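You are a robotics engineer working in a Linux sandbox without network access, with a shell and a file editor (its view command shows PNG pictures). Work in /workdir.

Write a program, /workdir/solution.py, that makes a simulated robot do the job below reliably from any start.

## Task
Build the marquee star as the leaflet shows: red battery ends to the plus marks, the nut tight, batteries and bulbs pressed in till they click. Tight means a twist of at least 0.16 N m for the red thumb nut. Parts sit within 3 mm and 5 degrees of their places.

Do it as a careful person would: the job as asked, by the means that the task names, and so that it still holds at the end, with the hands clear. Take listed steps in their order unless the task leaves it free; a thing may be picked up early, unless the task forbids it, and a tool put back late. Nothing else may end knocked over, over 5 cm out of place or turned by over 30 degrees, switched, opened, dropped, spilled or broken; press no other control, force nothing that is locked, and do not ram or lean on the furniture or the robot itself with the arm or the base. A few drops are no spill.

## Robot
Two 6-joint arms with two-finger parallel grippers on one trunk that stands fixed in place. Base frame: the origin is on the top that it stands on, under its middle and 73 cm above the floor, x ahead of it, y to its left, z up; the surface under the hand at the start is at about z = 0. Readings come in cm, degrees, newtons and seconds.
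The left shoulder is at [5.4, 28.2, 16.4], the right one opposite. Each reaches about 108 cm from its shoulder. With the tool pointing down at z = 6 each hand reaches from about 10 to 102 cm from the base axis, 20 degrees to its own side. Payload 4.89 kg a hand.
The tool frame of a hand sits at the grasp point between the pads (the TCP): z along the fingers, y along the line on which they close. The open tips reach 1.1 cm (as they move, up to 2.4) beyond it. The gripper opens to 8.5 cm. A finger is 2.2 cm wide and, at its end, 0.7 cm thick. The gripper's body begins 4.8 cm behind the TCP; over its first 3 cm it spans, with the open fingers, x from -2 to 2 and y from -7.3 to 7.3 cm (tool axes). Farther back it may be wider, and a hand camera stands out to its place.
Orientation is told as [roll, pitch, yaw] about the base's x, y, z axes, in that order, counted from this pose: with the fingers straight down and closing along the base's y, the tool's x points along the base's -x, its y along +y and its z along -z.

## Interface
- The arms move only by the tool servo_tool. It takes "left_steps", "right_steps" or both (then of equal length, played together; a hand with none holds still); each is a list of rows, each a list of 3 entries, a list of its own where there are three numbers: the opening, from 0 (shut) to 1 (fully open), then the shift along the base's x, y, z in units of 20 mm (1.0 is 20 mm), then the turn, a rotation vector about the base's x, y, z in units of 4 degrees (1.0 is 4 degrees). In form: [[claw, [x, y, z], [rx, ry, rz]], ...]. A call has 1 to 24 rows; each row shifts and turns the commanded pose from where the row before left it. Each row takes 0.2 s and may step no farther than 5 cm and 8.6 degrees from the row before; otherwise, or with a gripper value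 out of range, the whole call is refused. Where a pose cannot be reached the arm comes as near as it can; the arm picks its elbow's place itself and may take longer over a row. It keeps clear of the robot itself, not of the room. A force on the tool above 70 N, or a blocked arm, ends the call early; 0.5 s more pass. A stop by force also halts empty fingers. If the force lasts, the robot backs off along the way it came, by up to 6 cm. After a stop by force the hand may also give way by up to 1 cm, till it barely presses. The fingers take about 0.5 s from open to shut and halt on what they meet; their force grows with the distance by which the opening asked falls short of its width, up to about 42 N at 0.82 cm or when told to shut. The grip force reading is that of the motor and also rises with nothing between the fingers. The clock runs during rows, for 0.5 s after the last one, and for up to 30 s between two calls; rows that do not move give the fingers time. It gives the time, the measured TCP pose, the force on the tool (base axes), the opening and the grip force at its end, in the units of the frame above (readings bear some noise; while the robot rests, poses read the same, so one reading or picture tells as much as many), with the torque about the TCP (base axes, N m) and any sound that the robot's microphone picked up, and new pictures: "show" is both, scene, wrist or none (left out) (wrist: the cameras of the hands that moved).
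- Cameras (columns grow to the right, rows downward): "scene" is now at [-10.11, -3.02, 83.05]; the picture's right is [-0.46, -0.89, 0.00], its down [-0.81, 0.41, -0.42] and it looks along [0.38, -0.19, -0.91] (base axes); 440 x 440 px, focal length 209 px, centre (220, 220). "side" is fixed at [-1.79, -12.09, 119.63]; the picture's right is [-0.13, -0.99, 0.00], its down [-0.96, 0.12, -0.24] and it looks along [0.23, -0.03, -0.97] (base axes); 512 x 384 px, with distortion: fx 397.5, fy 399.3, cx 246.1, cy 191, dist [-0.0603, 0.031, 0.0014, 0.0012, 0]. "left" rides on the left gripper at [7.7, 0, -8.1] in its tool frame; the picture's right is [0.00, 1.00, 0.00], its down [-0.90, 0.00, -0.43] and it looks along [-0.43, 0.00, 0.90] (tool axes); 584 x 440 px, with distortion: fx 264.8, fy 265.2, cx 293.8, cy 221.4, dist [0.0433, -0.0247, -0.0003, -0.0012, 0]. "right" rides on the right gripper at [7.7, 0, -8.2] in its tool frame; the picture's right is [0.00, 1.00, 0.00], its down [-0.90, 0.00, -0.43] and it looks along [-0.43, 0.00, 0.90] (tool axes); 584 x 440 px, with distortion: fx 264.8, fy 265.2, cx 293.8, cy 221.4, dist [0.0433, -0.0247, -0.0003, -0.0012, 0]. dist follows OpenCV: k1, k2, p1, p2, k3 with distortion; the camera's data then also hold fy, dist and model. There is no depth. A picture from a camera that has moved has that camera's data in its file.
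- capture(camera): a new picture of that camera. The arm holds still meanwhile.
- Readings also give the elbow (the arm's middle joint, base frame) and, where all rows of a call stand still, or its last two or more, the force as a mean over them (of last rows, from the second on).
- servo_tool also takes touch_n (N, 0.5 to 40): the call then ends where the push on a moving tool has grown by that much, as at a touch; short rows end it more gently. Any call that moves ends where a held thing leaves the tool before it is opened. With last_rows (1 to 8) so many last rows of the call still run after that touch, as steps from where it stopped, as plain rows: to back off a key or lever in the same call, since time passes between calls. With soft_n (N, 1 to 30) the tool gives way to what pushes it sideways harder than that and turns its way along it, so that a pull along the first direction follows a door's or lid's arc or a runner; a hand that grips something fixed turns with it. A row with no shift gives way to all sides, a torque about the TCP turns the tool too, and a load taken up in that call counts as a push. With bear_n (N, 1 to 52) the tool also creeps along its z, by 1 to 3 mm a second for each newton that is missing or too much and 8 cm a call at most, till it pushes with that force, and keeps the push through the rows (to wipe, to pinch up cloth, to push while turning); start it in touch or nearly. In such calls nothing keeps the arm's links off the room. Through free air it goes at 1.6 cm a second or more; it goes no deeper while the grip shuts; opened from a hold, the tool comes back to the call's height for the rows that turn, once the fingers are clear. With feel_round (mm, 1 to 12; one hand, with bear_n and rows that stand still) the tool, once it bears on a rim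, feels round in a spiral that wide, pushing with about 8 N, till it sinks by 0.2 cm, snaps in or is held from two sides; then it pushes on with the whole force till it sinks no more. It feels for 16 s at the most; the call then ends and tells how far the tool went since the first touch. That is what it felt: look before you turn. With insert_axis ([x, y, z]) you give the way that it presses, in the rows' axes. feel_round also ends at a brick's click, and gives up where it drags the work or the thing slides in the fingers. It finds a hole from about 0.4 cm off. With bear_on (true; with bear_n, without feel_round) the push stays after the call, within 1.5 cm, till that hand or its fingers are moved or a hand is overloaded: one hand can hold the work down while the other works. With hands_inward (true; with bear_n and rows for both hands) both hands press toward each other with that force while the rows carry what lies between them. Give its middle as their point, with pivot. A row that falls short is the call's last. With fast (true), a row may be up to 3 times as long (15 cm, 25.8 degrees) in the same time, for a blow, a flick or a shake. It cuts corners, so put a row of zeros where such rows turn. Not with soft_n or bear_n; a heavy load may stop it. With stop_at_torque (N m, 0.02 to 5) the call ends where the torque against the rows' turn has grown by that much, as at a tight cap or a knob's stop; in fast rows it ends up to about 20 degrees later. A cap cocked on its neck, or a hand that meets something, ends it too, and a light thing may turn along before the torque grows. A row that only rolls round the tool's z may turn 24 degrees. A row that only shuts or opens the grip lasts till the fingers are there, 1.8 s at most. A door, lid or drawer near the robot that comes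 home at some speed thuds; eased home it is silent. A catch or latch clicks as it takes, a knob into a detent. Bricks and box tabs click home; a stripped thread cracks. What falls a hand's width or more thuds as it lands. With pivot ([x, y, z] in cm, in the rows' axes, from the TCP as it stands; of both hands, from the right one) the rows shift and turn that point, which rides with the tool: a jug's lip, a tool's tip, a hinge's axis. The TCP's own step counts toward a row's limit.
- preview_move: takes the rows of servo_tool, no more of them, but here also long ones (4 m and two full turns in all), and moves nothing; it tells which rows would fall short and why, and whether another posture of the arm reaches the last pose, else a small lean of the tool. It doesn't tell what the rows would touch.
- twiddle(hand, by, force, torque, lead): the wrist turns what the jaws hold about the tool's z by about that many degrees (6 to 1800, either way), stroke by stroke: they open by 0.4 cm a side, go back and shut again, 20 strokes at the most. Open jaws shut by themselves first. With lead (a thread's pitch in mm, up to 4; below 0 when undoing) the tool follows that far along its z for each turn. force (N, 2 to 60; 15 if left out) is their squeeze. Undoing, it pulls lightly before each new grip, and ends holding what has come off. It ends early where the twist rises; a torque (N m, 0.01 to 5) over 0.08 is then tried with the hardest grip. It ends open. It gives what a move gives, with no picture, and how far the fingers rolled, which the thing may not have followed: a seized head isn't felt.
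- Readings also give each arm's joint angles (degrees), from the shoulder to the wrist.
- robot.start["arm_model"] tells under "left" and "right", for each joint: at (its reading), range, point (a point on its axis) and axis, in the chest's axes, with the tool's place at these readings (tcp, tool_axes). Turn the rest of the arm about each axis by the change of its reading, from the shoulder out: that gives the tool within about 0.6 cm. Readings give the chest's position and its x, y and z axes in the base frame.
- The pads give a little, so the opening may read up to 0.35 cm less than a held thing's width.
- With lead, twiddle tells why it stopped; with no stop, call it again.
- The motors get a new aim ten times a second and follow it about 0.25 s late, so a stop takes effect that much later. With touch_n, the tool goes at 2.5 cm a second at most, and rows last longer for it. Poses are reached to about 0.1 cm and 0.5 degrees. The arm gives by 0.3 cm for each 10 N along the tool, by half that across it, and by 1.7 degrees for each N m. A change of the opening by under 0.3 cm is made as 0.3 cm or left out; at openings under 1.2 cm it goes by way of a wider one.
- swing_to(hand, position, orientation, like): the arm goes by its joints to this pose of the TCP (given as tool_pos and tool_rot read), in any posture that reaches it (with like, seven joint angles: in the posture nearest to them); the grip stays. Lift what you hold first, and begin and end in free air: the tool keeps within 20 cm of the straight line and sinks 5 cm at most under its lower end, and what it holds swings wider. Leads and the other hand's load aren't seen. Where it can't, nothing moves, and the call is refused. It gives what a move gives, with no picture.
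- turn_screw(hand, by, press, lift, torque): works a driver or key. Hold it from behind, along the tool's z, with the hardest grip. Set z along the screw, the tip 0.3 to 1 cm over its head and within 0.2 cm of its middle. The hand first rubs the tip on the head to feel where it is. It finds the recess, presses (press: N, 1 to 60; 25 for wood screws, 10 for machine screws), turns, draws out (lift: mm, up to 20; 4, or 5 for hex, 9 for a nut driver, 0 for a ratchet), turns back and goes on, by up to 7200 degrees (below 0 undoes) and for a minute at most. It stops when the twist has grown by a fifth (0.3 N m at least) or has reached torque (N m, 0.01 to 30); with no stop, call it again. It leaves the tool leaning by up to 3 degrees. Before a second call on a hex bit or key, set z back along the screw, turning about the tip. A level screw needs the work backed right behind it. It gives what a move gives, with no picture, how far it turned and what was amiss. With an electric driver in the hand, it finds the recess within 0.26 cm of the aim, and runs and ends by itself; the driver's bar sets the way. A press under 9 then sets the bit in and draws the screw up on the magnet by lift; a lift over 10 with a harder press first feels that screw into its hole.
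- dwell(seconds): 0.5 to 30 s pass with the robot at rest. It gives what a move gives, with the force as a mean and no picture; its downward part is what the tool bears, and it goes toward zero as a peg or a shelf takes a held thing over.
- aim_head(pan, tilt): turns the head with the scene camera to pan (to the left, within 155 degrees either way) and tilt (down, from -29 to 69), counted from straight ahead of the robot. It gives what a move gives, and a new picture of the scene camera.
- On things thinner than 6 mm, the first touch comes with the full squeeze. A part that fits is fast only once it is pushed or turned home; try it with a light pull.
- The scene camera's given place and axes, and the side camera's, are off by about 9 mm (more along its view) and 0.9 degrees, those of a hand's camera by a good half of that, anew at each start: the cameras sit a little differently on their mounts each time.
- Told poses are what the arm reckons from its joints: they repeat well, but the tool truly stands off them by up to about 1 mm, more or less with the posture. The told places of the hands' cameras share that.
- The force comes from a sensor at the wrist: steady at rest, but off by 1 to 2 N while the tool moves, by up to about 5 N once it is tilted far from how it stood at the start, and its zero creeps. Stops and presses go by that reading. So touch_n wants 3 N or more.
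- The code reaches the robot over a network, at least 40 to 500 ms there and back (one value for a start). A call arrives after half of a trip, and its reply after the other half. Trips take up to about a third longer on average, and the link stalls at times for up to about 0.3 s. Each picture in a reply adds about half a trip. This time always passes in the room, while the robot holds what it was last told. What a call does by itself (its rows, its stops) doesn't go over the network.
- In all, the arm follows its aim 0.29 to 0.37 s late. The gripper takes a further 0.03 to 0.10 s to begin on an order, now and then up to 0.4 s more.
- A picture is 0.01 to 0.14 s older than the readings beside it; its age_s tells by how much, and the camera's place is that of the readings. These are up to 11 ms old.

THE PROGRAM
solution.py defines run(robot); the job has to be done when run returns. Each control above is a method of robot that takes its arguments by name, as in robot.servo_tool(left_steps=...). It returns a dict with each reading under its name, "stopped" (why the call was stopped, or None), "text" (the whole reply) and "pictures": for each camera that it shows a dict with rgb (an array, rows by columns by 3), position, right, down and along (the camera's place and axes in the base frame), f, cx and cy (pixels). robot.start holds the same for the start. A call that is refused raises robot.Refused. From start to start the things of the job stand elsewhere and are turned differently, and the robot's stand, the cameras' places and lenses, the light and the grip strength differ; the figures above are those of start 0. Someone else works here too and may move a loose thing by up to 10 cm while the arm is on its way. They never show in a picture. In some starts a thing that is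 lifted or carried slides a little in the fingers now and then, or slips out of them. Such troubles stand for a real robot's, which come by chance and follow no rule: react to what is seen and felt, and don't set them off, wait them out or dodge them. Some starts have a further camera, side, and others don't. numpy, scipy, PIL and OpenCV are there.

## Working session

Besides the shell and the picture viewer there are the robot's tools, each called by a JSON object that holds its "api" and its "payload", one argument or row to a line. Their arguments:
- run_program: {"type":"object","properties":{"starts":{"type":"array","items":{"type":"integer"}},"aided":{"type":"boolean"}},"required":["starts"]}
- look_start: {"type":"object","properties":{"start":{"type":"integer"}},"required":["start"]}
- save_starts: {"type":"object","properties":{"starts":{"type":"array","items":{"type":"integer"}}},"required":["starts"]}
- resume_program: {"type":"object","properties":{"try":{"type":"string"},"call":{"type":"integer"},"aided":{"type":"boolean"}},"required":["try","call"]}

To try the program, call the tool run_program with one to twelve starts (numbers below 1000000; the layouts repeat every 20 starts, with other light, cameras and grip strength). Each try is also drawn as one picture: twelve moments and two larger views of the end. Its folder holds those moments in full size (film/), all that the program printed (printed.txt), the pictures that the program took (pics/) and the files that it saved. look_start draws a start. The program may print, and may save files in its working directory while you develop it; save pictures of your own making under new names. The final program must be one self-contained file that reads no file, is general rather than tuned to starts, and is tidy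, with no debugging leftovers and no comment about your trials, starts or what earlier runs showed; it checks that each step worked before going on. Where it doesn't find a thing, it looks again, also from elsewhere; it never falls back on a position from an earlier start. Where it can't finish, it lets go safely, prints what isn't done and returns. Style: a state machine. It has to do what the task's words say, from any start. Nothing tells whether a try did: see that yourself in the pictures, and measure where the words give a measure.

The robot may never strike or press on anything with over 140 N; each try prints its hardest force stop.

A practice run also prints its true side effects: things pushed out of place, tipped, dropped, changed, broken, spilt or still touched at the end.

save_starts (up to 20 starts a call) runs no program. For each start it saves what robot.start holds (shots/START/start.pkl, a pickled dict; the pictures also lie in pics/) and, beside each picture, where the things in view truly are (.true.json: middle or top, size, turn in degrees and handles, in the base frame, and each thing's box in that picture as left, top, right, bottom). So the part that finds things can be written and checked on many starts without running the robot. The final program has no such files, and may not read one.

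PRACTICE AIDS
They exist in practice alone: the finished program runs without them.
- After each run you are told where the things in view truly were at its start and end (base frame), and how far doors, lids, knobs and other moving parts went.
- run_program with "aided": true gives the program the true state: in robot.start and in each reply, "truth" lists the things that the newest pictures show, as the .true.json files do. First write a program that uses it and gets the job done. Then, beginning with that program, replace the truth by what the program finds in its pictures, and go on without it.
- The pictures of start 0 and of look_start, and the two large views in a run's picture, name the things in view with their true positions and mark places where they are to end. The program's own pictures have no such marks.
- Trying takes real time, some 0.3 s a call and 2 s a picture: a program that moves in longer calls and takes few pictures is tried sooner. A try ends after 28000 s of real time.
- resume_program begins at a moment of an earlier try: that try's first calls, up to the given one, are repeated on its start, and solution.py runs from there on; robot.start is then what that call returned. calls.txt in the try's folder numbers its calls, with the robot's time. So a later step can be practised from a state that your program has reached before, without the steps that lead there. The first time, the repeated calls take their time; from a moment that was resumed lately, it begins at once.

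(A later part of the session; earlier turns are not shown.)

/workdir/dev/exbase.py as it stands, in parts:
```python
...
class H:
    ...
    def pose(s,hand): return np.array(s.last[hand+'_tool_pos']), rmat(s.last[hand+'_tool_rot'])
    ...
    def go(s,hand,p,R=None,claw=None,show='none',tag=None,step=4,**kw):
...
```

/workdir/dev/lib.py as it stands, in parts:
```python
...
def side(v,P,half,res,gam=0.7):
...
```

View /workdir/view/a.png

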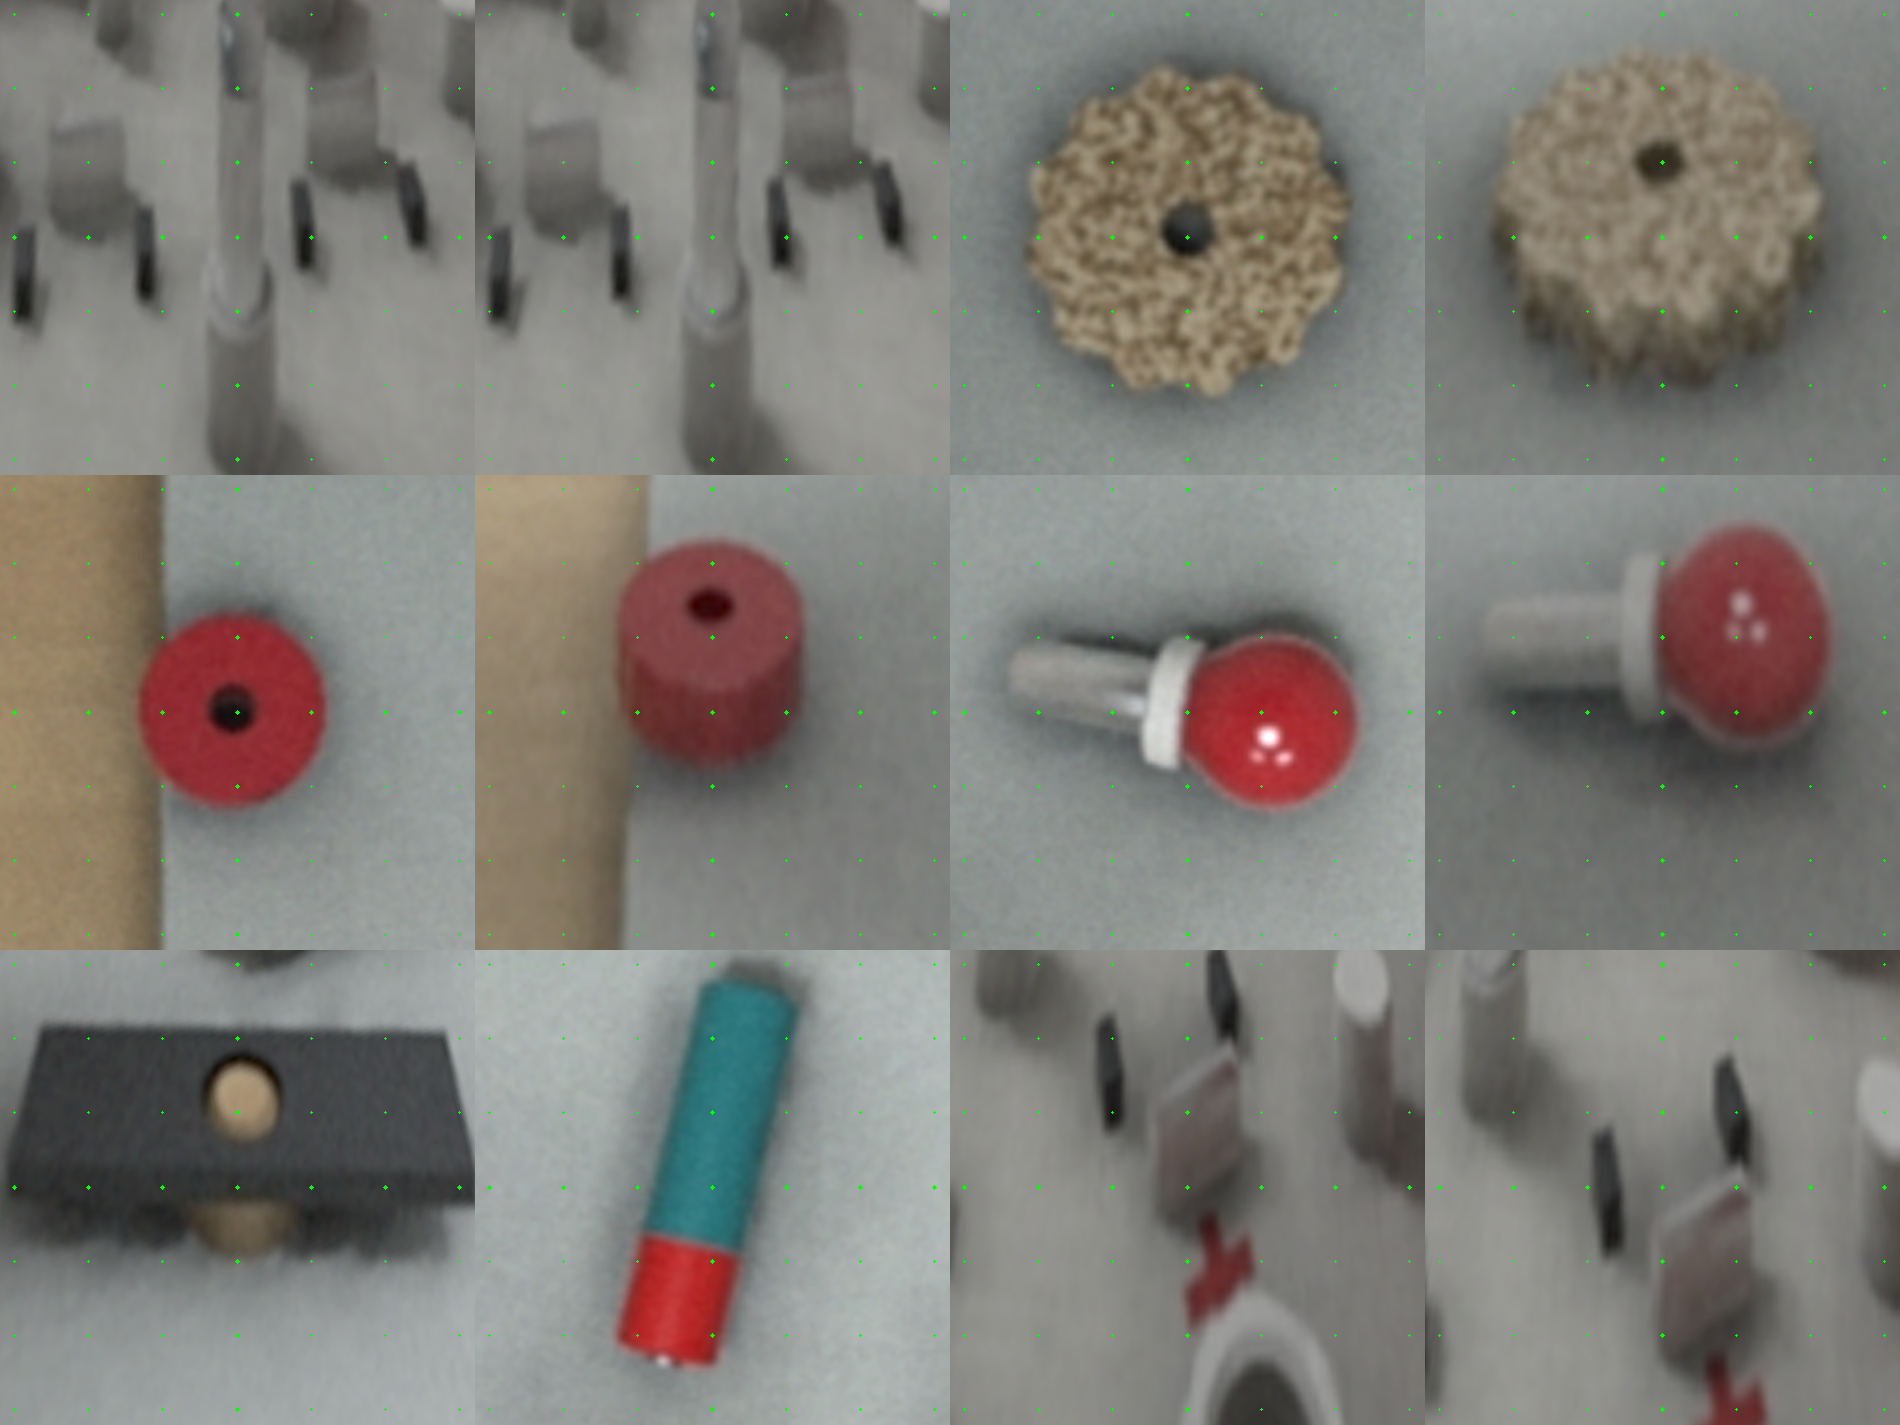

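View /workdir/view/b.png

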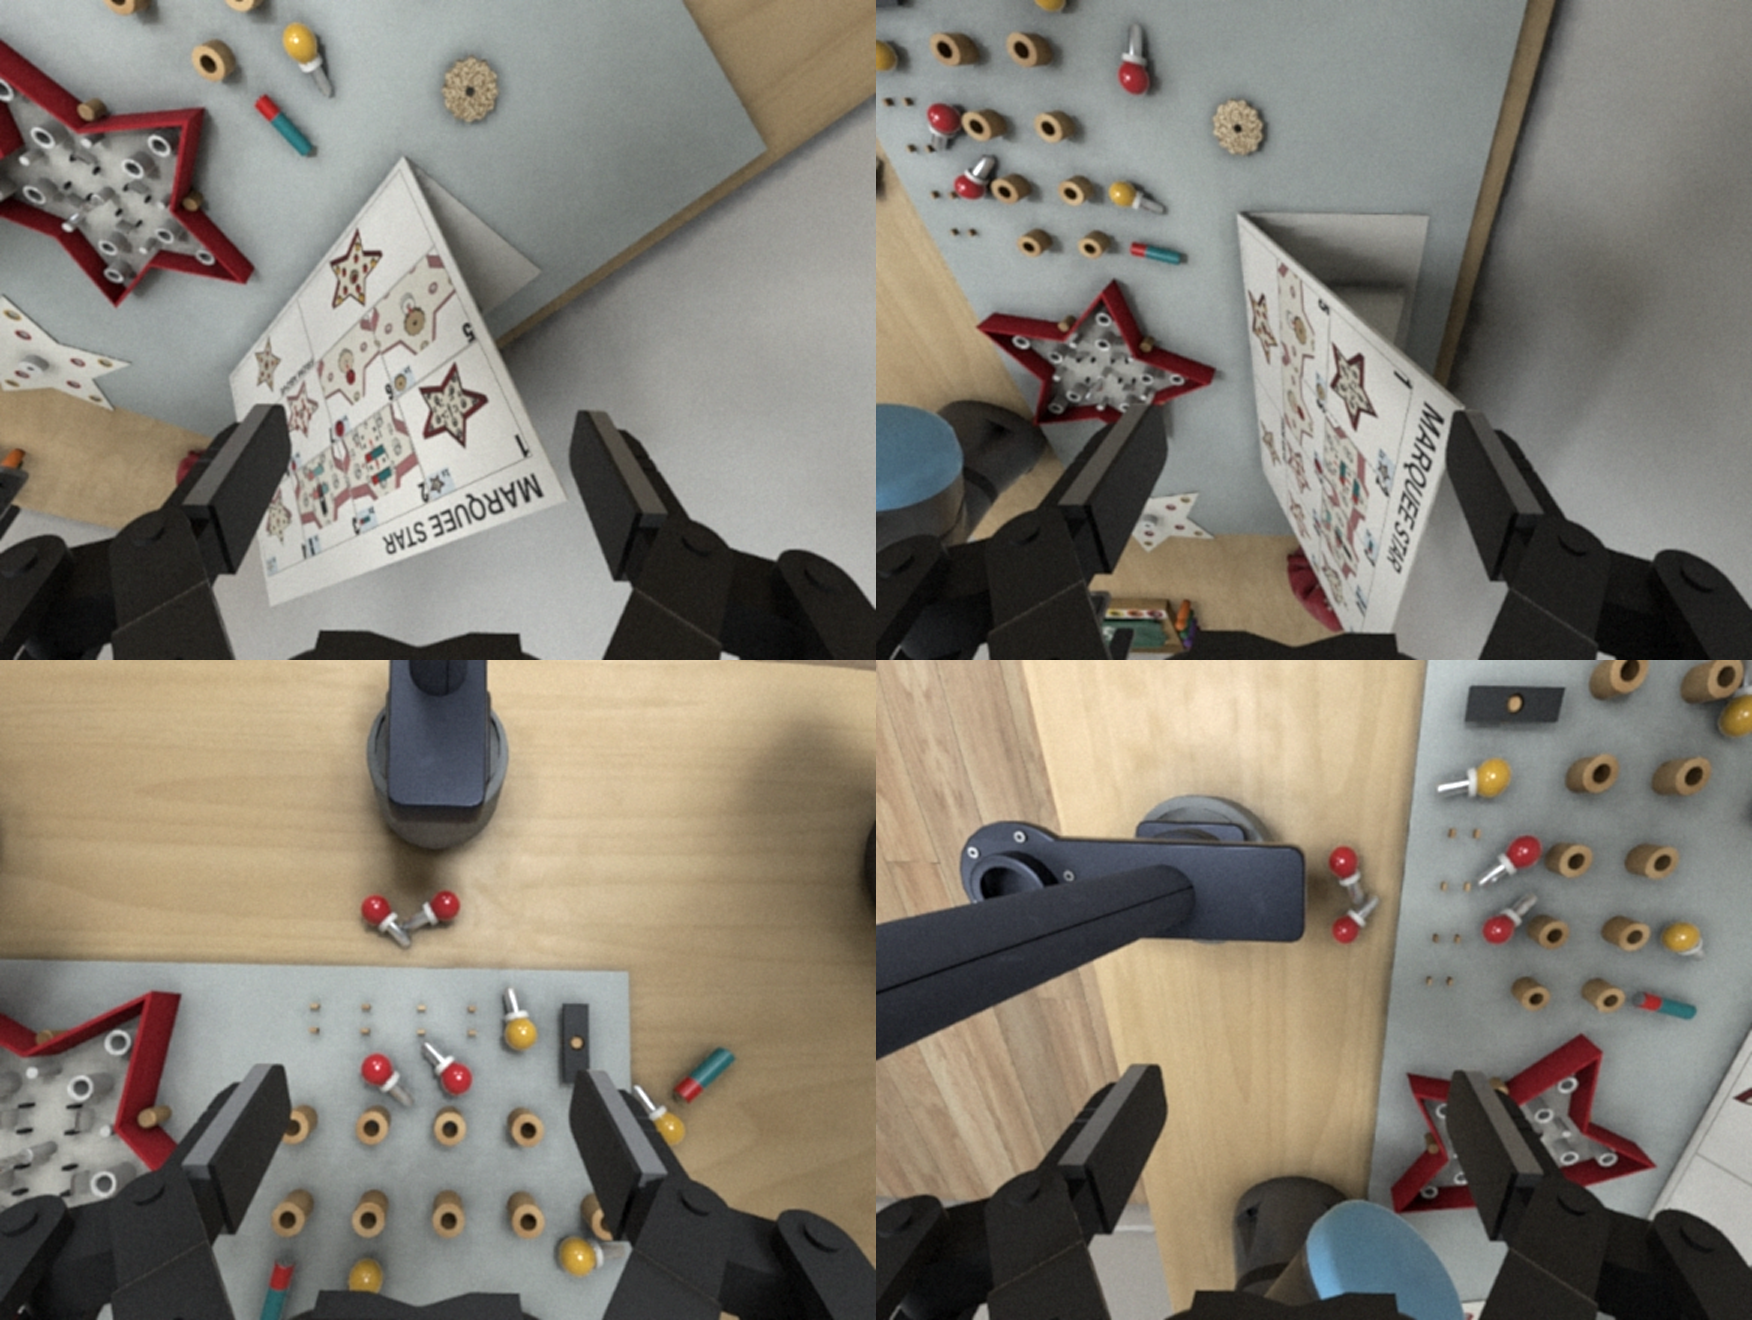

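```bash
cd /workdir; cat dev/exbase.py - > solution.py <<'E'
import time
def heading(hand,p):
    s=1 if hand=='right' else -1
    d=np.array(p[:2])-[6,-42*s]
    return np.degrees(np.arctan2(d[1],d[0])-s*np.arcsin(min(1,13.4/np.linalg.norm(d))))
def run(robot):
    h=H(robot)
    h.go('left',[42,35,30],[0,0,0]); h.go('right',[35,-28,25],[0,0,0])
    def prev(hand,p,yaw,lean=(0,0),verbose=False):
        p0,Ra=h.pose(hand); y0=h.last[hand+'_tool_rot'][2]
        p=np.array(p,float); over=np.r_[p[:2],14]
        L=Rot.from_rotvec([*lean,0],degrees=True)
        rows=[[0.4,list((over-p0)/2),[0,0,(yaw-y0)/4]],[0.4,list((p-over)/2),[lean[0]/4,lean[1]/4,0]]]
        r=robot.preview_move(**{hand+'_steps':rows})
        if verbose: print({k:v for k,v in r.items() if k!='pictures'})
        return r['text']
    t=time.time()
    prev('right',[30,-30,8],0,verbose=True); prev('right',[20.3,-37.3,7],0,verbose=True); prev('right',[12,-42,7],0,verbose=True)
    c=np.array([28.1,-31.7])
    S=[c+r*np.array([np.cos(a),np.sin(a)]) for r in (9.5,5.65) for a in np.radians([144,216])]+[c]
    def ok(t): return '.' if 'short' not in t and 'out of reach' not in t else ('B' if 'body' in t else 'A' if 'other arm' in t else 'x')
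    tw=range(-150,151,50)
    for s in S:
        print('right',s.round(1),''.join(ok(prev('right',[*s,7],heading('right',s)+y)) for y in tw),''.join(ok(prev('right',[*s,7],heading('right',s)+y,(0,12))) for y in (-100,0,100)),''.join(ok(prev('right',[*s,7],heading('right',s)+y,(-12,0))) for y in (-100,0,100)))
    for park in ([45,-45,45],[40,-30,60],[45,-62,25]):
        h.go('right',park,[0,0,0]); print(h.last['right_joint angles'])
        for s in (S[0],S[1],S[4],[13,-15],[11,-4]):
            print('left',np.round(s,1),''.join(ok(prev('left',[*s,7 if s[1]<-20 else 2.6],heading('left',s)+y)) for y in tw))
    print(time.time()-t)
E
```

```text
(no output)
```

{"api": "run_program", "payload": {
  "starts": [8]
}}

```text
start 8: the program ran to its end; ended at 31 s after 178 calls; force stops 0; side effects: none; picture: runs/006_start8/film.png
truly, at the start (base frame, cm): battery keeper middle [20.2, 5.5, 1.9], turned -90.0 degrees; star face middle [24.9, -64.4, 1.8], turned 95.0 degrees; glitter rosette middle [45.9, 8.2, 1.4], turned 87.0 degrees; teal battery middle [28.4, 3.2, 1.6], turned 154.0 degrees; teal battery middle [14.9, 2.9, 1.6], turned -92.0 degrees; red thumb nut middle [38.2, 1.5, 1.6], turned 20.0 degrees; red bulb middle [37.6, -7.0, 1.8], turned 37.0 degrees; red bulb middle [22.5, 14.2, 0.9], turned 85.0 degrees; red bulb middle [47.5, -6.8, 1.8], turned 63.0 degrees; red bulb middle [14.1, -1.4, 1.3], turned 120.0 degrees; red bulb middle [41.2, -10.1, 1.8], turned -62.0 degrees; gold bulb middle [36.7, 10.8, 1.3], turned 136.0 degrees; gold bulb middle [44.4, -2.7, 1.8], turned 26.0 degrees; gold bulb middle [44.1, 2.8, 1.8], turned -28.0 degrees; gold bulb middle [29.7, 13.9, 0.9], turned 58.0 degrees; gold bulb middle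 [13.1, -15.3, 0.9], turned -159.0 degrees
truly, at the end (base frame, cm): battery keeper middle [20.2, 5.5, 1.9], turned -90.0 degrees; star face middle [24.9, -64.4, 1.8], turned 95.0 degrees; glitter rosette middle [45.9, 8.2, 1.4], turned 87.0 degrees; teal battery middle [28.4, 3.2, 1.6], turned 154.0 degrees; teal battery middle [14.9, 2.9, 1.6], turned -92.0 degrees; red thumb nut middle [38.2, 1.5, 1.6], turned 20.0 degrees; red bulb middle [37.6, -7.0, 1.8], turned 37.0 degrees; red bulb middle [22.5, 14.2, 0.9], turned 85.0 degrees; red bulb middle [47.5, -6.8, 1.8], turned 63.0 degrees; red bulb middle [14.1, -1.4, 1.3], turned 120.0 degrees; red bulb middle [41.2, -10.1, 1.8], turned -62.0 degrees; gold bulb middle [36.7, 10.8, 1.3], turned 136.0 degrees; gold bulb middle [44.4, -2.7, 1.8], turned 26.0 degrees; gold bulb middle [44.1, 2.8, 1.8], turned -28.0 degrees; gold bulb middle [29.7, 13.9, 0.9], turned 58.0 degrees; gold bulb middle [13.1, -15.3, 0.9], turned -159.0 degrees
 left t 2.5 [41.99, 34.97, 30.01] [-0.1, -0.1, 0.0] F [-0.3, 0.1, -0.6] M [0.0, -0.06, 0.02] w 8.53 0.0 None {}
 right t 4.8 [34.92, -28.01, 25.01] [0.0, -0.1, 0.0] F [0.8, 0.1, 0.7] M [0.0, 0.12, 0.02] w 8.53 0.0 None {}
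{'stopped': None, 'text': 'every row is in reach', 'every row is in reach': ''}
{'stopped': None, 'text': "right hand would fall short: row 1, 2 (row 1: the arm would meet the robot's body; short by 3.3 cm and 0.0 degrees; no clear posture reaches the last pose from here; it does with the tool turned by [-21.0, 21.0, 0.0] degrees about the base axes)", 'right hand would fall short': "row 1, 2 (row 1: the arm would meet the robot's body; short by 3.3 cm and 0.0 degrees; no clear posture reaches the last pose from here; it does with the tool turned by [-21.0, 21.0, 0.0] degrees about the base axes)"}
{'stopped': None, 'text': "right hand would fall short: row 1, 2 (row 1: the arm would meet the robot's body; short by 13.2 cm and 0.0 degrees; no clear posture reaches the last pose from here)", 'right hand would fall short': "row 1, 2 (row 1: the arm would meet the robot's body; short by 13.2 cm and 0.0 degrees; no clear posture reaches the last pose from here)"}
right [ 20.4 -26.1] ...B... ... ...
right [ 20.4 -37.3] BBBBBBB BBB BBB
right [ 23.5 -28.4] ...B... ... ...
right [ 23.5 -35. ] BBBBBBB BBB BBB
right [ 28.1 -31.7] ....... ... ...
 right t 14.4 [45.0, -44.96, 45.01] [0.1, -0.1, 0.0] F [-0.5, 0.7, 0.2] M [-0.11, -0.07, -0.02] w 8.53 0.1 None {}
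[-24.4, -14.6, 0.0, 87.2, 72.7, 89.9, -24.4]
left [ 20.4 -26.1] AAAAAAA
left [ 20.4 -37.3] AAAAAAA
left [ 28.1 -31.7] ....A..
left [ 13 -15] AAA.A.A
left [11 -4] .......
 right t 20.1 [40.03, -30.02, 59.96] [-0.2, 0.0, 0.0] F [0.2, 0.0, -0.4] M [0.02, 0.02, -0.01] w 8.53 0.1 None {}
[-2.3, -8.2, 0.0, 57.3, 49.0, 90.2, -2.2]
left [ 20.4 -26.1] ..AAAAA
left [ 20.4 -37.3] ...AAAA
left [ 28.1 -31.7] .......
left [ 13 -15] A...AAA
left [11 -4] .......
 right t 27.1 [44.91, -61.96, 25.13] [0.1, 0.2, 0.0] F [0.2, 0.0, 0.3] M [-0.01, 0.04, 0.0] w 8.53 0.0 None {}
[-44.9, -8.6, 0.0, 112.0, 103.1, 90.1, -44.9]
left [ 20.4 -26.1] AAAAAAA
left [ 20.4 -37.3] AAAAAAA
left [ 28.1 -31.7] AAAAAAA
left [ 13 -15] ......A
left [11 -4] .......
30.680879592895508
```

```bash
cd /workdir; cat runs/006*/printed.txt | cut -c1-900
```

```text
 left t 2.5 [41.99, 34.97, 30.01] [-0.1, -0.1, 0.0] F [-0.3, 0.1, -0.6] M [0.0, -0.06, 0.02] w 8.53 0.0 None {}
 right t 4.8 [34.92, -28.01, 25.01] [0.0, -0.1, 0.0] F [0.8, 0.1, 0.7] M [0.0, 0.12, 0.02] w 8.53 0.0 None {}
{'stopped': None, 'text': 'every row is in reach', 'every row is in reach': ''}
{'stopped': None, 'text': "right hand would fall short: row 1, 2 (row 1: the arm would meet the robot's body; short by 3.3 cm and 0.0 degrees; no clear posture reaches the last pose from here; it does with the tool turned by [-21.0, 21.0, 0.0] degrees about the base axes)", 'right hand would fall short': "row 1, 2 (row 1: the arm would meet the robot's body; short by 3.3 cm and 0.0 degrees; no clear posture reaches the last pose from here; it does with the tool turned by [-21.0, 21.0, 0.0] degrees about the base axes)"}
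{'stopped': None, 'text': "right hand would fall short: row 1, 2 (row 1: the arm would meet the robot's body; short by 13.2 cm and 0.0 degrees; no clear posture reaches the last pose from here)", 'right hand would fall short': "row 1, 2 (row 1: the arm would meet the robot's body; short by 13.2 cm and 0.0 degrees; no clear posture reaches the last pose from here)"}
right [ 20.4 -26.1] ...B... ... ...
right [ 20.4 -37.3] BBBBBBB BBB BBB
right [ 23.5 -28.4] ...B... ... ...
right [ 23.5 -35. ] BBBBBBB BBB BBB
right [ 28.1 -31.7] ....... ... ...
 right t 14.4 [45.0, -44.96, 45.01] [0.1, -0.1, 0.0] F [-0.5, 0.7, 0.2] M [-0.11, -0.07, -0.02] w 8.53 0.1 None {}
[-24.4, -14.6, 0.0, 87.2, 72.7, 89.9, -24.4]
left [ 20.4 -26.1] AAAAAAA
left [ 20.4 -37.3] AAAAAAA
left [ 28.1 -31.7] ....A..
left [ 13 -15] AAA.A.A
left [11 -4] .......
 right t 20.1 [40.03, -30.02, 59.96] [-0.2, 0.0, 0.0] F [0.2, 0.0, -0.4] M [0.02, 0.02, -0.01] w 8.53 0.1 None {}
[-2.3, -8.2, 0.0, 57.3, 49.0, 90.2, -2.2]
left [ 20.4 -26.1] ..AAAAA
left [ 20.4 -37.3] ...AAAA
left [ 28.1 -31.7] .......
left [ 13 -15] A...AAA
left [11 -4] .......
 right t 27.1 [44.91, -61.96, 25.13] [0.1, 0.2, 0.0] F [0.2, 0.0, 0.3] M [-0.01, 0.04, 0.0] w 8.53 0.0 None {}
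[-44.9, -8.6, 0.0, 112.0, 103.1, 90.1, -44.9]
left [ 20.4 -26.1] AAAAAAA
left [ 20.4 -37.3] AAAAAAA
left [ 28.1 -31.7] AAAAAAA
left [ 13 -15] ......A
left [11 -4] .......
30.680879592895508
```

```bash
mkdir -p /workdir/src; cd /workdir; cat > src/a_base.py <<'E'
"""Builds the marquee star: batteries, keeper, face, rosette, nut, red bulbs, gold bulbs.

Lengths are in cm, angles in degrees, forces in newtons.
"""
from collections import namedtuple
from dataclasses import dataclass, field
from functools import cached_property
from itertools import product

import cv2
import numpy as np
from scipy.optimize import least_squares
from scipy.spatial.transform import Rotation

# ---------------------------------------------------------------- geometry

EX, EY, UP = np.eye(3)
FINGERS_DOWN = np.diag([-1.0, 1.0, -1.0])
Pose = namedtuple("Pose", "p R")


class Trouble(Exception):
    """A step did not go as it should; the state machine decides what follows."""


def vec(*values):
    return np.array(values, float)


def norm(v):
    return np.linalg.norm(v, axis=-1)


def unit(v):
    return v / (norm(v)[..., None] + 1e-12)


def wrap(angle, period=360.0):
    return (angle + period / 2) % period - period / 2


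def rotation(vector):
    return Rotation.from_rotvec(vector, degrees=True).as_matrix()


def rotation_vector(R):
    return Rotation.from_matrix(R).as_rotvec(degrees=True)


def angle_between(a, b):
    return np.degrees(np.arccos(np.clip(np.sum(unit(a) * unit(b), -1), -1, 1)))


def swing(a, b):
    """The smallest rotation vector that takes direction a to direction b."""
    return unit(np.cross(a, b)) * angle_between(a, b)


def bearing(v):
    return np.degrees(np.arctan2(v[1], v[0]))


def direction(yaw, rise=0.0):
    yaw, rise = np.broadcast_arrays(np.radians(yaw), np.radians(rise))
    return np.stack([np.cos(yaw) * np.cos(rise), np.sin(yaw) * np.cos(rise), np.sin(rise)], -1)


def attitude(yaw, pitch=0.0):
    """Tool axes; a positive pitch leans the wrist toward the yaw and lifts the camera's side."""
    return rotation(yaw * UP) @ rotation(pitch * EY) @ FINGERS_DOWN


def lean_and_yaw(R):
    lean = swing(-UP, R[:, 2])
    return lean, bearing(rotation(-lean) @ -R[:, 0])


def shifted(pose, shift):
    return Pose(pose.p + shift, pose.R)


def circle(centre, radius, count, start=0.0):
    return centre + radius * direction(start + np.arange(count) * 360.0 / count)


def line(a, b, step):
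    return np.linspace(a, b, int(norm(np.subtract(b, a)) / step) + 2)


# ---------------------------------------------------------------- the kit

BOARD_TOP, TRAY_FLOOR, SOCKET_TOP, FACE_TOP, WALL_TOP, STUD_TOP = 0.9, 1.3, 3.3, 3.6, 3.9, 7.2
SOCKETS = np.vstack([circle(SOCKET_TOP * UP, r, 5) for r in (5.65, 9.5)])
POSTS = circle(SOCKET_TOP * UP, 5.55, 5, 36)
PLUS_MARKS = np.array([[2.08, -3.55, TRAY_FLOOR], [-2.08, -3.55, TRAY_FLOOR]])


def star_outline(tip, notch, z, step):
    corners = [r * direction(36.0 * k) + z * UP for k, r in zip(range(11), [tip, notch] * 6)]
    return np.vstack([line(a, b, step)[:-1] for a, b in zip(corners, corners[1:])])


@dataclass
class Frame:
    """A place and a turn about the vertical."""
    origin: np.ndarray
    yaw: float

    def to_base(self, points):
        return self.origin + np.asarray(points, float) @ rotation(self.yaw * UP).T

    def from_base(self, points):
        return (np.asarray(points, float) - self.origin) @ rotation(self.yaw * UP)


E
cat > src/b_arm.py <<'E'
# ---------------------------------------------------------------- the arms

FULL_OPENING = 8.53
CAMERA_AT = vec(7.7, 0.0, -8.1)
WRIST_LENGTH, WRIST_OFFSET, TWIST_LIMIT = 24.2, 13.4, 168.0


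def tip_reach(width):
    """How far the fingertips stand beyond the TCP at this opening."""
    return float(np.interp(width, [0, 1.3, 2.5, 4.3, 6.5, 8.53], [2.41, 2.43, 2.41, 2.2, 1.8, 1.12]))


class Arm:
    """One arm with its gripper and hand camera. It keeps track of the pose last commanded."""

    def __init__(self, robot, side):
        self.robot, self.side = robot, side
        self.inward = 1.0 if side == "right" else -1.0
        self.foot = vec(*robot.start["arm_model"][side]["point"][0])
        self.reply = robot.start
        self.aim = self.pose
        self.aim_weight = 1
        self.opening = FULL_OPENING
        self.mount = np.zeros(6)
        self.gains = np.ones(3)

    def reading(self, name):
        return np.array(self.reply[f"{self.side}_{name}"], float)

    @property
    def pose(self):
        turn = Rotation.from_euler("xyz", self.reading("tool_rot"), degrees=True).as_matrix()
        return Pose(self.reading("tool_pos"), turn @ FINGERS_DOWN)

    @property
    def width(self):
        return float(self.reading("grip_width"))

    @property
    def stopped(self):
        return self.reply["stopped"] is not None

    def heard(self, sound):
        return sound in self.reply["text"].lower()

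    def wrist(self, pose):
        """The wrist's centre, the arm plane's normal and the axis of the last joint but one."""
        centre = pose.p - WRIST_LENGTH * pose.R[:, 2]
        out = (centre - self.foot)[:2]
        aside = np.degrees(np.arcsin(min(1.0, WRIST_OFFSET / norm(out))))
        across = direction(bearing(out) - self.inward * aside + 90)
        return centre, across, unit(np.cross(pose.R[:, 2], across))

    def twist(self, pose):
        """The angle of the last joint."""
        axis = self.wrist(pose)[2]
        return np.degrees(np.arctan2(-axis @ pose.R[:, 1], -axis @ pose.R[:, 0]))

    def path(self, stops, step=4.0, start=None):
        """Poses a row apart through the stops, turning the way that the last joint allows."""
        poses, here = [], start or self.aim
        for there in stops:
            (lean0, yaw0), (lean1, yaw1) = lean_and_yaw(here.R), lean_and_yaw(there.R)
            expected = self.twist(there) - self.twist(here) + bearing(
                (self.wrist(there)[1] @ rotation(bearing(self.wrist(here)[1]) * UP)))
            spin = expected + wrap(yaw1 - yaw0 - expected)
            turning = np.hypot(spin, norm(lean1 - lean0)) + 0.25 * min(abs(spin), norm(lean1 - lean0))
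            count = int(max(norm(there.p - here.p) / step, turning / 8.0)) + 1
            for t in np.arange(1, count + 1) / count:
                R = rotation(lean0 + t * (lean1 - lean0)) @ attitude(yaw0 + t * spin)
                poses.append(Pose(here.p + t * (there.p - here.p), R))
            here = there
        return poses

    def rows(self, poses):
        claw = float(np.clip(self.opening / FULL_OPENING, 0, 1))
        return [[claw, ((b.p - a.p) / 2).tolist(), (rotation_vector(b.R @ a.R.T) / 4).tolist()]
                for a, b in zip([self.aim] + poses, poses)]

    def can_follow(self, poses):
        """Whether the arm reaches all these poses in turn without meeting the robot."""
        if max(abs(self.twist(pose)) for pose in poses) > max(TWIST_LIMIT, abs(self.twist(self.aim)) + 1):
            return False
        chosen = np.unique(np.linspace(0, len(poses) - 1, 24).round().astype(int))
        try:
            reply = self.robot.preview_move(**{self.side + "_steps": self.rows([poses[i] for i in chosen])})
        except self.robot.Refused:
            return False
        return "every row is in reach" in reply["text"]

    def follow(self, poses, picture=False, **options):
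        """Runs along the poses; returns whether the last one was reached without a stop."""
        for first in range(0, len(poses), 24):
            part, before = poses[first:first + 24], self.aim
            show = "wrist" if picture and first + 24 >= len(poses) else "none"
            self.reply = self.robot.servo_tool(**{self.side + "_steps": self.rows(part)}, show=show, **options)
            self.aim = part[-1]
            if "bear_n" in options or "soft_n" in options or "out of reach" in self.reply["text"]:
                self.lose_aim()
                return False
            if self.stopped:
                if "on the row's line" in self.reply["stopped"]:
                    way = unit(self.aim.p - before.p)
                    self.aim = Pose(before.p + way * ((self.pose.p - before.p) @ way), self.aim.R)
                    self.aim_weight = min(self.aim_weight, 2)
                else:
                    self.lose_aim()
                return False
        return True

    def lose_aim(self):
        self.aim, self.aim_weight = self.pose, 0

    def settle_aim(self):
        """In free air the measured pose tells where the commanded one lies."""
        share = 1.0 / (self.aim_weight + 1)
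        self.aim_weight = min(self.aim_weight + 1, 9)
        turn = rotation(share * rotation_vector(self.pose.R @ self.aim.R.T))
        self.aim = Pose(self.aim.p + share * (self.pose.p - self.aim.p), turn @ self.aim.R)

    def glide(self, poses, picture=False):
        """A move through free air that ends at rest."""
        if not self.follow(poses + poses[-1:], picture):
            raise Trouble(f"the {self.side} arm was stopped on its way")
        self.settle_aim()

    def move(self, *stops, step=4.0, picture=False):
        self.glide(self.path(stops, step), picture)

    def feel(self, pose, force=4.0, step=0.25):
        """Goes straight toward the pose till it touches; returns whether it touched."""
        return not self.follow(self.path([pose], step), touch_n=force)

    def grip(self, opening):
        self.opening = opening
        self.follow([self.aim])

    def view(self):
        """The hand camera's picture from where the arm now rests."""
        pictures = self.reply.get("pictures", {})
        if self.side not in pictures or self.reply is self.robot.start:
            pictures = self.robot.capture(camera=self.side)["pictures"]
        return View(pictures[self.side], self.mount, self.gains, self.pose, self.width)


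def looking_at(target, distance, yaw, pitch):
    """The tool pose whose camera sees the target from this distance, clear of the fingers."""
    R = attitude(yaw, pitch)
    sight = R @ vec(-np.sin(np.radians(12)), 0, np.cos(np.radians(12)))
    return Pose(target - distance * sight - R @ CAMERA_AT, R)


E
cat > src/c_view.py <<'E'
# ---------------------------------------------------------------- pictures

def ramp(values, low, high):
    return np.clip((values - low) / (high - low), 0, 1)


class View:
    """A picture with its camera, corrected by the camera's error on its mount."""

    def __init__(self, picture, mount, gains, tool, width):
        self.rgb = picture["rgb"].astype(np.float32) * gains.astype(np.float32)
        u, _, vt = np.linalg.svd(np.array([picture["right"], picture["down"], picture["along"]], float).T)
        self.told = Pose(vec(*picture["position"]), u @ vt)
        self.focal = vec(picture["f"], picture.get("fy", picture["f"]))
        self.middle = vec(picture["cx"], picture["cy"])
        self.dist = vec(*picture.get("dist", np.zeros(5)))
        self.tool, self.width = tool, width
        self.remount(mount)

    def remount(self, mount):
        self.eye = self.told.p + self.told.R @ mount[:3]
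        self.axes = self.told.R @ rotation(mount[3:6])

    def project(self, points):
        d = (points - self.eye) @ self.axes
        depth = np.maximum(d[..., 2], 1e-3)
        x, y = np.clip(d[..., 0] / depth, -1.6, 1.6), np.clip(d[..., 1] / depth, -1.2, 1.2)
        k1, k2, p1, p2, k3 = self.dist
        r2 = x * x + y * y
        k = 1 + r2 * (k1 + r2 * (k2 + r2 * k3))
        return self.middle + self.focal * np.stack([x * k + 2 * p1 * x * y + p2 * (r2 + 2 * x * x),
                                                    y * k + 2 * p2 * x * y + p1 * (r2 + 2 * y * y)], -1)

    def at_height(self, point, z):
        """Where the line of sight through a point passes the height z."""
        ray = point - self.eye
        return self.eye + ray * (z - self.eye[2]) / ray[2]

    def sample(self, image, pixels):
        grid = pixels.reshape(-1, pixels.shape[-2], 2).astype(np.float32)
        values = cv2.remap(image, grid, None, cv2.INTER_LINEAR)
        return values.reshape(pixels.shape[:-1] + image.shape[2:])

    def from_above(self, image, centre, half, cell):
        """The image laid on the level plane through centre; rows run along x, columns along y."""
        steps = np.arange(-round(half / cell), round(half / cell) + 1) * cell
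        return self.sample(image, self.project(centre + steps[:, None, None] * EX + steps[None, :, None] * EY))

    @cached_property
    def smooth(self):
        return cv2.GaussianBlur(self.rgb, (0, 0), 0.7)

    @cached_property
    def white(self):
        return self.rgb.min(2)

    @cached_property
    def red(self):
        r, g, b = np.moveaxis(self.smooth, 2, 0)
        return ramp((r - 2 * np.maximum(g, b) + b) / (r + 8), 0.1, 0.45)


def best_match(scores):
    """The peak of a square score map, as an offset from its middle in cells, and its height."""
    i, j = np.unravel_index(scores.argmax(), scores.shape)
    if not (0 < i < len(scores) - 1 and 0 < j < len(scores) - 1):
        return np.zeros(3), 0.0
    offset = [(a - c) / (2 * (a - 2 * b + c) - 1e-9) for a, b, c in (scores[i - 1:i + 2, j], scores[i, j - 1:j + 2])]
    return vec(i + offset[0], j + offset[1], 0) - (len(scores) - 1) / 2 * (EX + EY), scores[i, j]


def find_ring(view, image, centre, radii, search, cell=0.04):
    """The pixel at the middle of a bright level ring near centre, or None."""
    size = round((radii[1] + 0.15) / cell)
    steps = np.arange(-size, size + 1) * cell
    r = np.hypot(steps[:, None], steps[None, :])
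    ring = cv2.GaussianBlur(((r > radii[0]) & (r < radii[1])).astype(np.float32), (0, 0), 1.2)
    patch = view.from_above(image, centre, size * cell + search, cell)
    scores = cv2.matchTemplate(patch, ring, cv2.TM_CCOEFF_NORMED, mask=(r < size * cell).astype(np.float32))
    offset, score = best_match(np.nan_to_num(scores, nan=0.0, posinf=0.0, neginf=0.0))
    return view.project(centre + cell * offset) if score > 0.68 else None


def find_star(view, image, z, outline, cell=0.25):
    """The frame in which a star's outline best fits the image, and the score of that fit."""
    centre = view.at_height(view.eye + view.axes @ vec(0, -0.2, 1), z)
    plan = cv2.GaussianBlur(view.from_above(image, centre, 45, cell), (0, 0), 1.2)
    size, found = round(16 / cell), []
    for yaw in np.arange(-36.0, 36.0, 2.0):
        drawn = np.zeros((2 * size + 1, 2 * size + 1), np.float32)
        rows, columns = (Frame(np.zeros(3), yaw).to_base(outline)[:, :2] / cell + size).round().astype(int).T
        drawn[rows, columns] = 1
        offset, score = best_match(cv2.matchTemplate(plan, cv2.GaussianBlur(drawn, (0, 0), 1.8), cv2.TM_CCOEFF_NORMED))
        found.append((score, yaw, centre + cell * offset))
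    score, yaw, place = max(found, key=lambda f: f[0])
    return Frame(place * (EX + EY), yaw), score


def fit_camera(views, tray, mount):
    """Fits the camera's error on its mount and the tray's frame to the rims of the sockets."""
    def misfit(q):
        sockets = Frame(q[6:9], q[9]).to_base(SOCKETS)
        for view in views:
            view.remount(q[:6])
        return np.concatenate([view.project(sockets[k]) - pixel for view, k, pixel in rims]
                              + [q[:3] / 2.0, q[3:6] / 2.0, q[8:9] / 0.08])

    q = np.r_[mount, tray.origin, tray.yaw]
    for search in (1.7, 0.5):
        sockets = Frame(q[6:9], q[9]).to_base(SOCKETS)
        rims = [(view, k, find_ring(view, view.white, sockets[k], (0.57, 0.86), search))
                for view in views for k in range(len(sockets))]
        rims = [rim for rim in rims if rim[2] is not None]
        if len(rims) < 4 * len(views):
            raise Trouble("too few sockets of the tray were seen")
        q = least_squares(misfit, q, loss="cauchy", f_scale=1.0, x_scale=[1, 1, 1, 3, 3, 3, 1, 1, 1, 3]).x
    return q[:6], Frame(q[6:9], q[9]), np.median(np.abs(misfit(q)))


def face_plus_marks(views, tray):
    """The tray's frame turned by fifths so that the plus marks lie where the kit has them."""
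    def redness(frame):
        marks = frame.to_base(PLUS_MARKS)[:, None] + circle(np.zeros(3), 0.12, 6)
        return np.mean([view.sample(view.red, view.project(marks)).mean(1) for view in views], 0).min()

    best = max((Frame(tray.origin, wrap(tray.yaw + 72 * k)) for k in range(5)), key=redness)
    if redness(best) < 0.2:
        raise Trouble("the plus marks were not seen")
    return best


def white_balance(views, tray):
    """Gains for red, green and blue that make the rims of the sockets neutral."""
    rims = tray.to_base(SOCKETS[:5])[:, None] + circle(np.zeros(3), 0.72, 12)
    colours = np.vstack([view.sample(view.smooth, view.project(rims)).reshape(-1, 3) for view in views])
    bright = colours[(colours.min(1) > np.median(colours.min(1))) & (colours.max(1) < 250)]
    return np.median(bright.mean(1, keepdims=True) / bright, 0) if len(bright) > 20 else np.ones(3)


E
cat > dev/logtail.py <<'E'

# ---- development logging
import pickle, time, traceback
np.set_printoptions(suppress=True, precision=2, linewidth=160)
LOG=[]; TAG=['']
class Logged:
    def __init__(s,r):
        s._r=r; s.start=r.start; s.Refused=r.Refused; s.n=0; s.truth=r.start.get('truth'); s.t=0
    def __getattr__(s,name):
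        f=getattr(s._r,name)
        def call(**kw):
            rep=f(**kw); s.n+=1
            light={k:v for k,v in rep.items() if k!='pictures'}
            light['pictures']={c:{a:b for a,b in p.items() if a!='rgb'} for c,p in rep.get('pictures',{}).items()}
            LOG.append((s.n,TAG[0],name,kw,light))
            s.t=rep.get('t',s.t)
            if rep.get('truth'): s.truth=rep['truth']
            extra=[l for l in rep['text'].split('\n') if not l.startswith(('left_','right_','chest','head','t:','left joints','right joints','every row'))]
            if extra and name!='preview_move': print(f'    [{s.n} {s.t}]',name,' | '.join(extra)[:330].replace("the force on the tool changed by as much as was asked; the commanded pose now lies on the row's line, as far along as the tool got",'touch'))
            return rep
        return call
def savelog(): pickle.dump(LOG,open('log.pkl','wb'))
def rep(a,tag=''): print(f'  {tag} [{a.robot.n}]',a.pose.p,a.reading('tool_rot'),'F',a.reading('wrist_force'),'M',a.reading('moment'),'w',a.width,a.reading('gripper_force'))
E
cat > dev/ex_collect.py <<'E'
def calibrate(arm,tray,looks):
    views=[]
    for yaw,pitch in looks:
        pose=looking_at(tray.to_base(vec(0,0,2)),24,yaw,pitch)
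        path=arm.path([pose])
        if not arm.can_follow(path): print('  no',yaw,pitch); continue
        arm.glide(path,True); views.append(arm.view())
        print('  twist',arm.twist(arm.pose).round(1),arm.reading('joint angles')[-1])
        arm.mount,tray,err=fit_camera(views,tray,arm.mount)
        print('  ',arm.side,arm.mount,tray,round(err,3))
    arm.gains=white_balance(views,tray)
    tray=face_plus_marks(views,tray); print(arm.side,'gains',arm.gains,tray)
    return tray
def run(robot):
    robot=Logged(robot); t0=time.time()
    try:
        L,R=Arm(robot,'left'),Arm(robot,'right')
        L.move(Pose(vec(42,40,32),attitude(0)))
        TAG[0]='find'
        R.move(Pose(vec(42,-24,33),attitude(0,12)),picture=True)
        v=R.view(); tray,s=find_star(v,v.red,WALL_TOP,star_outline(13.4,6.4,0,0.1)); print(tray,s)
        TAG[0]='calR'
        tray=calibrate(R,tray,[(0,25),(-70,5),(40,-5),(100,20)])
        TAG[0]='faceS'
        R.move(Pose(vec(42,-35,30),attitude(0,12)))
        R.move(Pose(vec(42,-58,30),attitude(0,12)),picture=True)
        TAG[0]='park'
        R.move(Pose(vec(42,-35,40),attitude(0)),Pose(vec(35,-26,72),attitude(0)))
        print(R.reading('joint angles'))
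        TAG[0]='calL'
        tray=calibrate(L,tray,[(-90,25),(-150,5),(-60,-10),(10,20)])
        TAG[0]='survey'
        for x,y in [(16,-8),(32,-6),(48,-2),(48,22),(32,20),(16,18)]:
            pose=looking_at(vec(x,y,1),32,0,12)
            path=L.path([pose])
            if not L.can_follow(path): print('  no',x,y); continue
            L.glide(path,True)
        pickle.dump({a.side:(a.mount,a.gains) for a in(L,R)}|{'tray':(tray.origin,tray.yaw)},open('cal.pkl','wb'))
    except Exception: traceback.print_exc()
    savelog(); print('real',time.time()-t0)
E
cat src/a_base.py src/b_arm.py src/c_view.py dev/logtail.py dev/ex_collect.py > solution.py
```

```text
(no output)
```

{"api": "run_program", "payload": {
  "starts": [8],
  "aided": true
}}

```text
start 8: the program ran to its end; ended at 28 s after 13 calls; force stops 0; side effects: none; picture: runs/007_start8/film.png
truly, at the start (base frame, cm): battery keeper middle [20.2, 5.5, 1.9], turned -90.0 degrees; star face middle [24.9, -64.4, 1.8], turned 95.0 degrees; glitter rosette middle [45.9, 8.2, 1.4], turned 87.0 degrees; teal battery middle [28.4, 3.2, 1.6], turned 154.0 degrees; teal battery middle [14.9, 2.9, 1.6], turned -92.0 degrees; red thumb nut middle [38.2, 1.5, 1.6], turned 20.0 degrees; red bulb middle [37.6, -7.0, 1.8], turned 37.0 degrees; red bulb middle [22.5, 14.2, 0.9], turned 85.0 degrees; red bulb middle [47.5, -6.8, 1.8], turned 63.0 degrees; red bulb middle [14.1, -1.4, 1.3], turned 120.0 degrees; red bulb middle [41.2, -10.1, 1.8], turned -62.0 degrees; gold bulb middle [36.7, 10.8, 1.3], turned 136.0 degrees; gold bulb middle [44.4, -2.7, 1.8], turned 26.0 degrees; gold bulb middle [44.1, 2.8, 1.8], turned -28.0 degrees; gold bulb middle [29.7, 13.9, 0.9], turned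 58.0 degrees; gold bulb middle [13.1, -15.3, 0.9], turned -159.0 degrees
truly, at the end (base frame, cm): battery keeper middle [20.2, 5.5, 1.9], turned -90.0 degrees; star face middle [24.9, -64.4, 1.8], turned 95.0 degrees; glitter rosette middle [45.9, 8.2, 1.4], turned 87.0 degrees; teal battery middle [28.4, 3.2, 1.6], turned 154.0 degrees; teal battery middle [14.9, 2.9, 1.6], turned -92.0 degrees; red thumb nut middle [38.2, 1.5, 1.6], turned 20.0 degrees; red bulb middle [37.6, -7.0, 1.8], turned 37.0 degrees; red bulb middle [22.5, 14.2, 0.9], turned 85.0 degrees; red bulb middle [47.5, -6.8, 1.8], turned 63.0 degrees; red bulb middle [14.1, -1.4, 1.3], turned 120.0 degrees; red bulb middle [41.2, -10.1, 1.8], turned -62.0 degrees; gold bulb middle [36.7, 10.8, 1.3], turned 136.0 degrees; gold bulb middle [44.4, -2.7, 1.8], turned 26.0 degrees; gold bulb middle [44.1, 2.8, 1.8], turned -28.0 degrees; gold bulb middle [29.7, 13.9, 0.9], turned 58.0 degrees; gold bulb middle [13.1, -15.3, 0.9], turned -159.0 degrees
Frame(origin=array([ 29.39, -31.2 ,   0.  ]), yaw=np.float64(0.0)) 0.9093538
  twist 3.2 -3.2
   right [ 0.    0.01 -1.17  0.49 -0.31 -0.  ] Frame(origin=array([ 28.39, -31.72,  -0.  ]), yaw=np.float64(-0.03768076252706485)) 0.043
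  twist -47.7 47.6
   right [-0.13 -0.13 -1.19  0.45 -0.32 -0.07] Frame(origin=array([ 28.25, -31.86,  -0.  ]), yaw=np.float64(0.03161297505454946)) 0.092
  twist 50.1 -50.2
   right [-0.14 -0.12 -1.19  0.5  -0.3   0.04] Frame(origin=array([ 28.25, -31.85,   0.01]), yaw=np.float64(-0.08717533921209146)) 0.091
  twist 70.2 -70.2
   right [-0.14 -0.11 -1.19  0.5  -0.28 -0.02] Frame(origin=array([ 28.26, -31.85,   0.02]), yaw=np.float64(-0.04352302034603535)) 0.087
right gains [0.96 0.98 1.06] Frame(origin=array([ 28.26, -31.85,   0.02]), yaw=np.float64(-0.043523020346043495))
    [13 28.2] servo_tool right hand out of reach, approached as far as the arm can: row 16 (row 16: joint 3 at its end (1 is at the shoulder); short by 0.7 cm and 0.0 degrees)
Traceback (most recent call last):
  File "solution.py", line 457, in run
    R.move(Pose(vec(42,-35,40),attitude(0)),Pose(vec(35,-26,72),attitude(0)))
    ~~~~~~^^^^^^^^^^^^^^^^^^^^^^^^^^^^^^^^^^^^^^^^^^^^^^^^^^^^^^^^^^^^^^^^^^^
  File "solution.py", line 243, in move
    self.glide(self.path(stops, step), picture)
    ~~~~~~~~~~^^^^^^^^^^^^^^^^^^^^^^^^^^^^^^^^^
  File "solution.py", line 239, in glide
    raise Trouble(f"the {self.side} arm was stopped on its way")
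<run_path>.Trouble: the right arm was stopped on its way
real 19.93842625617981
```

```bash
cd /workdir; cat > dev/ex_park.py <<'E'
def run(robot):
    robot=Logged(robot); t0=time.time()
    L,R=Arm(robot,'left'),Arm(robot,'right')
    L.move(Pose(vec(40,0,16),attitude(-60)) ) if 0 else None
    L.move(Pose(vec(42,40,32),attitude(0)))
    R.move(Pose(vec(42,-28,35),attitude(0)))
    c=vec(28.2,-31.8,0)
    for p,yaw,pitch in [((35,-27,62),0,0),((38,-24,85),0,-70),((36,-12,88),25,-75)]:
        path=R.path([Pose(vec(38,-27,55),attitude(0)),Pose(vec(*p),attitude(yaw,pitch))])
        if not R.can_follow(path): print('no park',p); continue
        R.glide(path); print(p,R.reading('joint angles'),R.reading('elbow'))
        L.opening=3
        for s in [SOCKETS[7]+c,SOCKETS[8]+c,SOCKETS[3]+c,vec(13,-15,-1.5)]:
            out=''
            for pitch in (0,-33 if s[2]>0 else 45):
                for yaw in range(-210,91,30):
                    Rm=attitude(yaw,pitch); pose=Pose(s+2*UP-1.8*Rm[:,2],Rm)
                    out+='.' if L.can_follow(L.path([Pose(vec(38,-10,16),attitude(yaw)),shifted(pose,7*UP),pose])) else 'x'
                out+='  '
            print(s,out)
    print('real',time.time()-t0)
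E
cat src/a_base.py src/b_arm.py src/c_view.py dev/logtail.py dev/ex_park.py > solution.py
```

```text
(no output)
```

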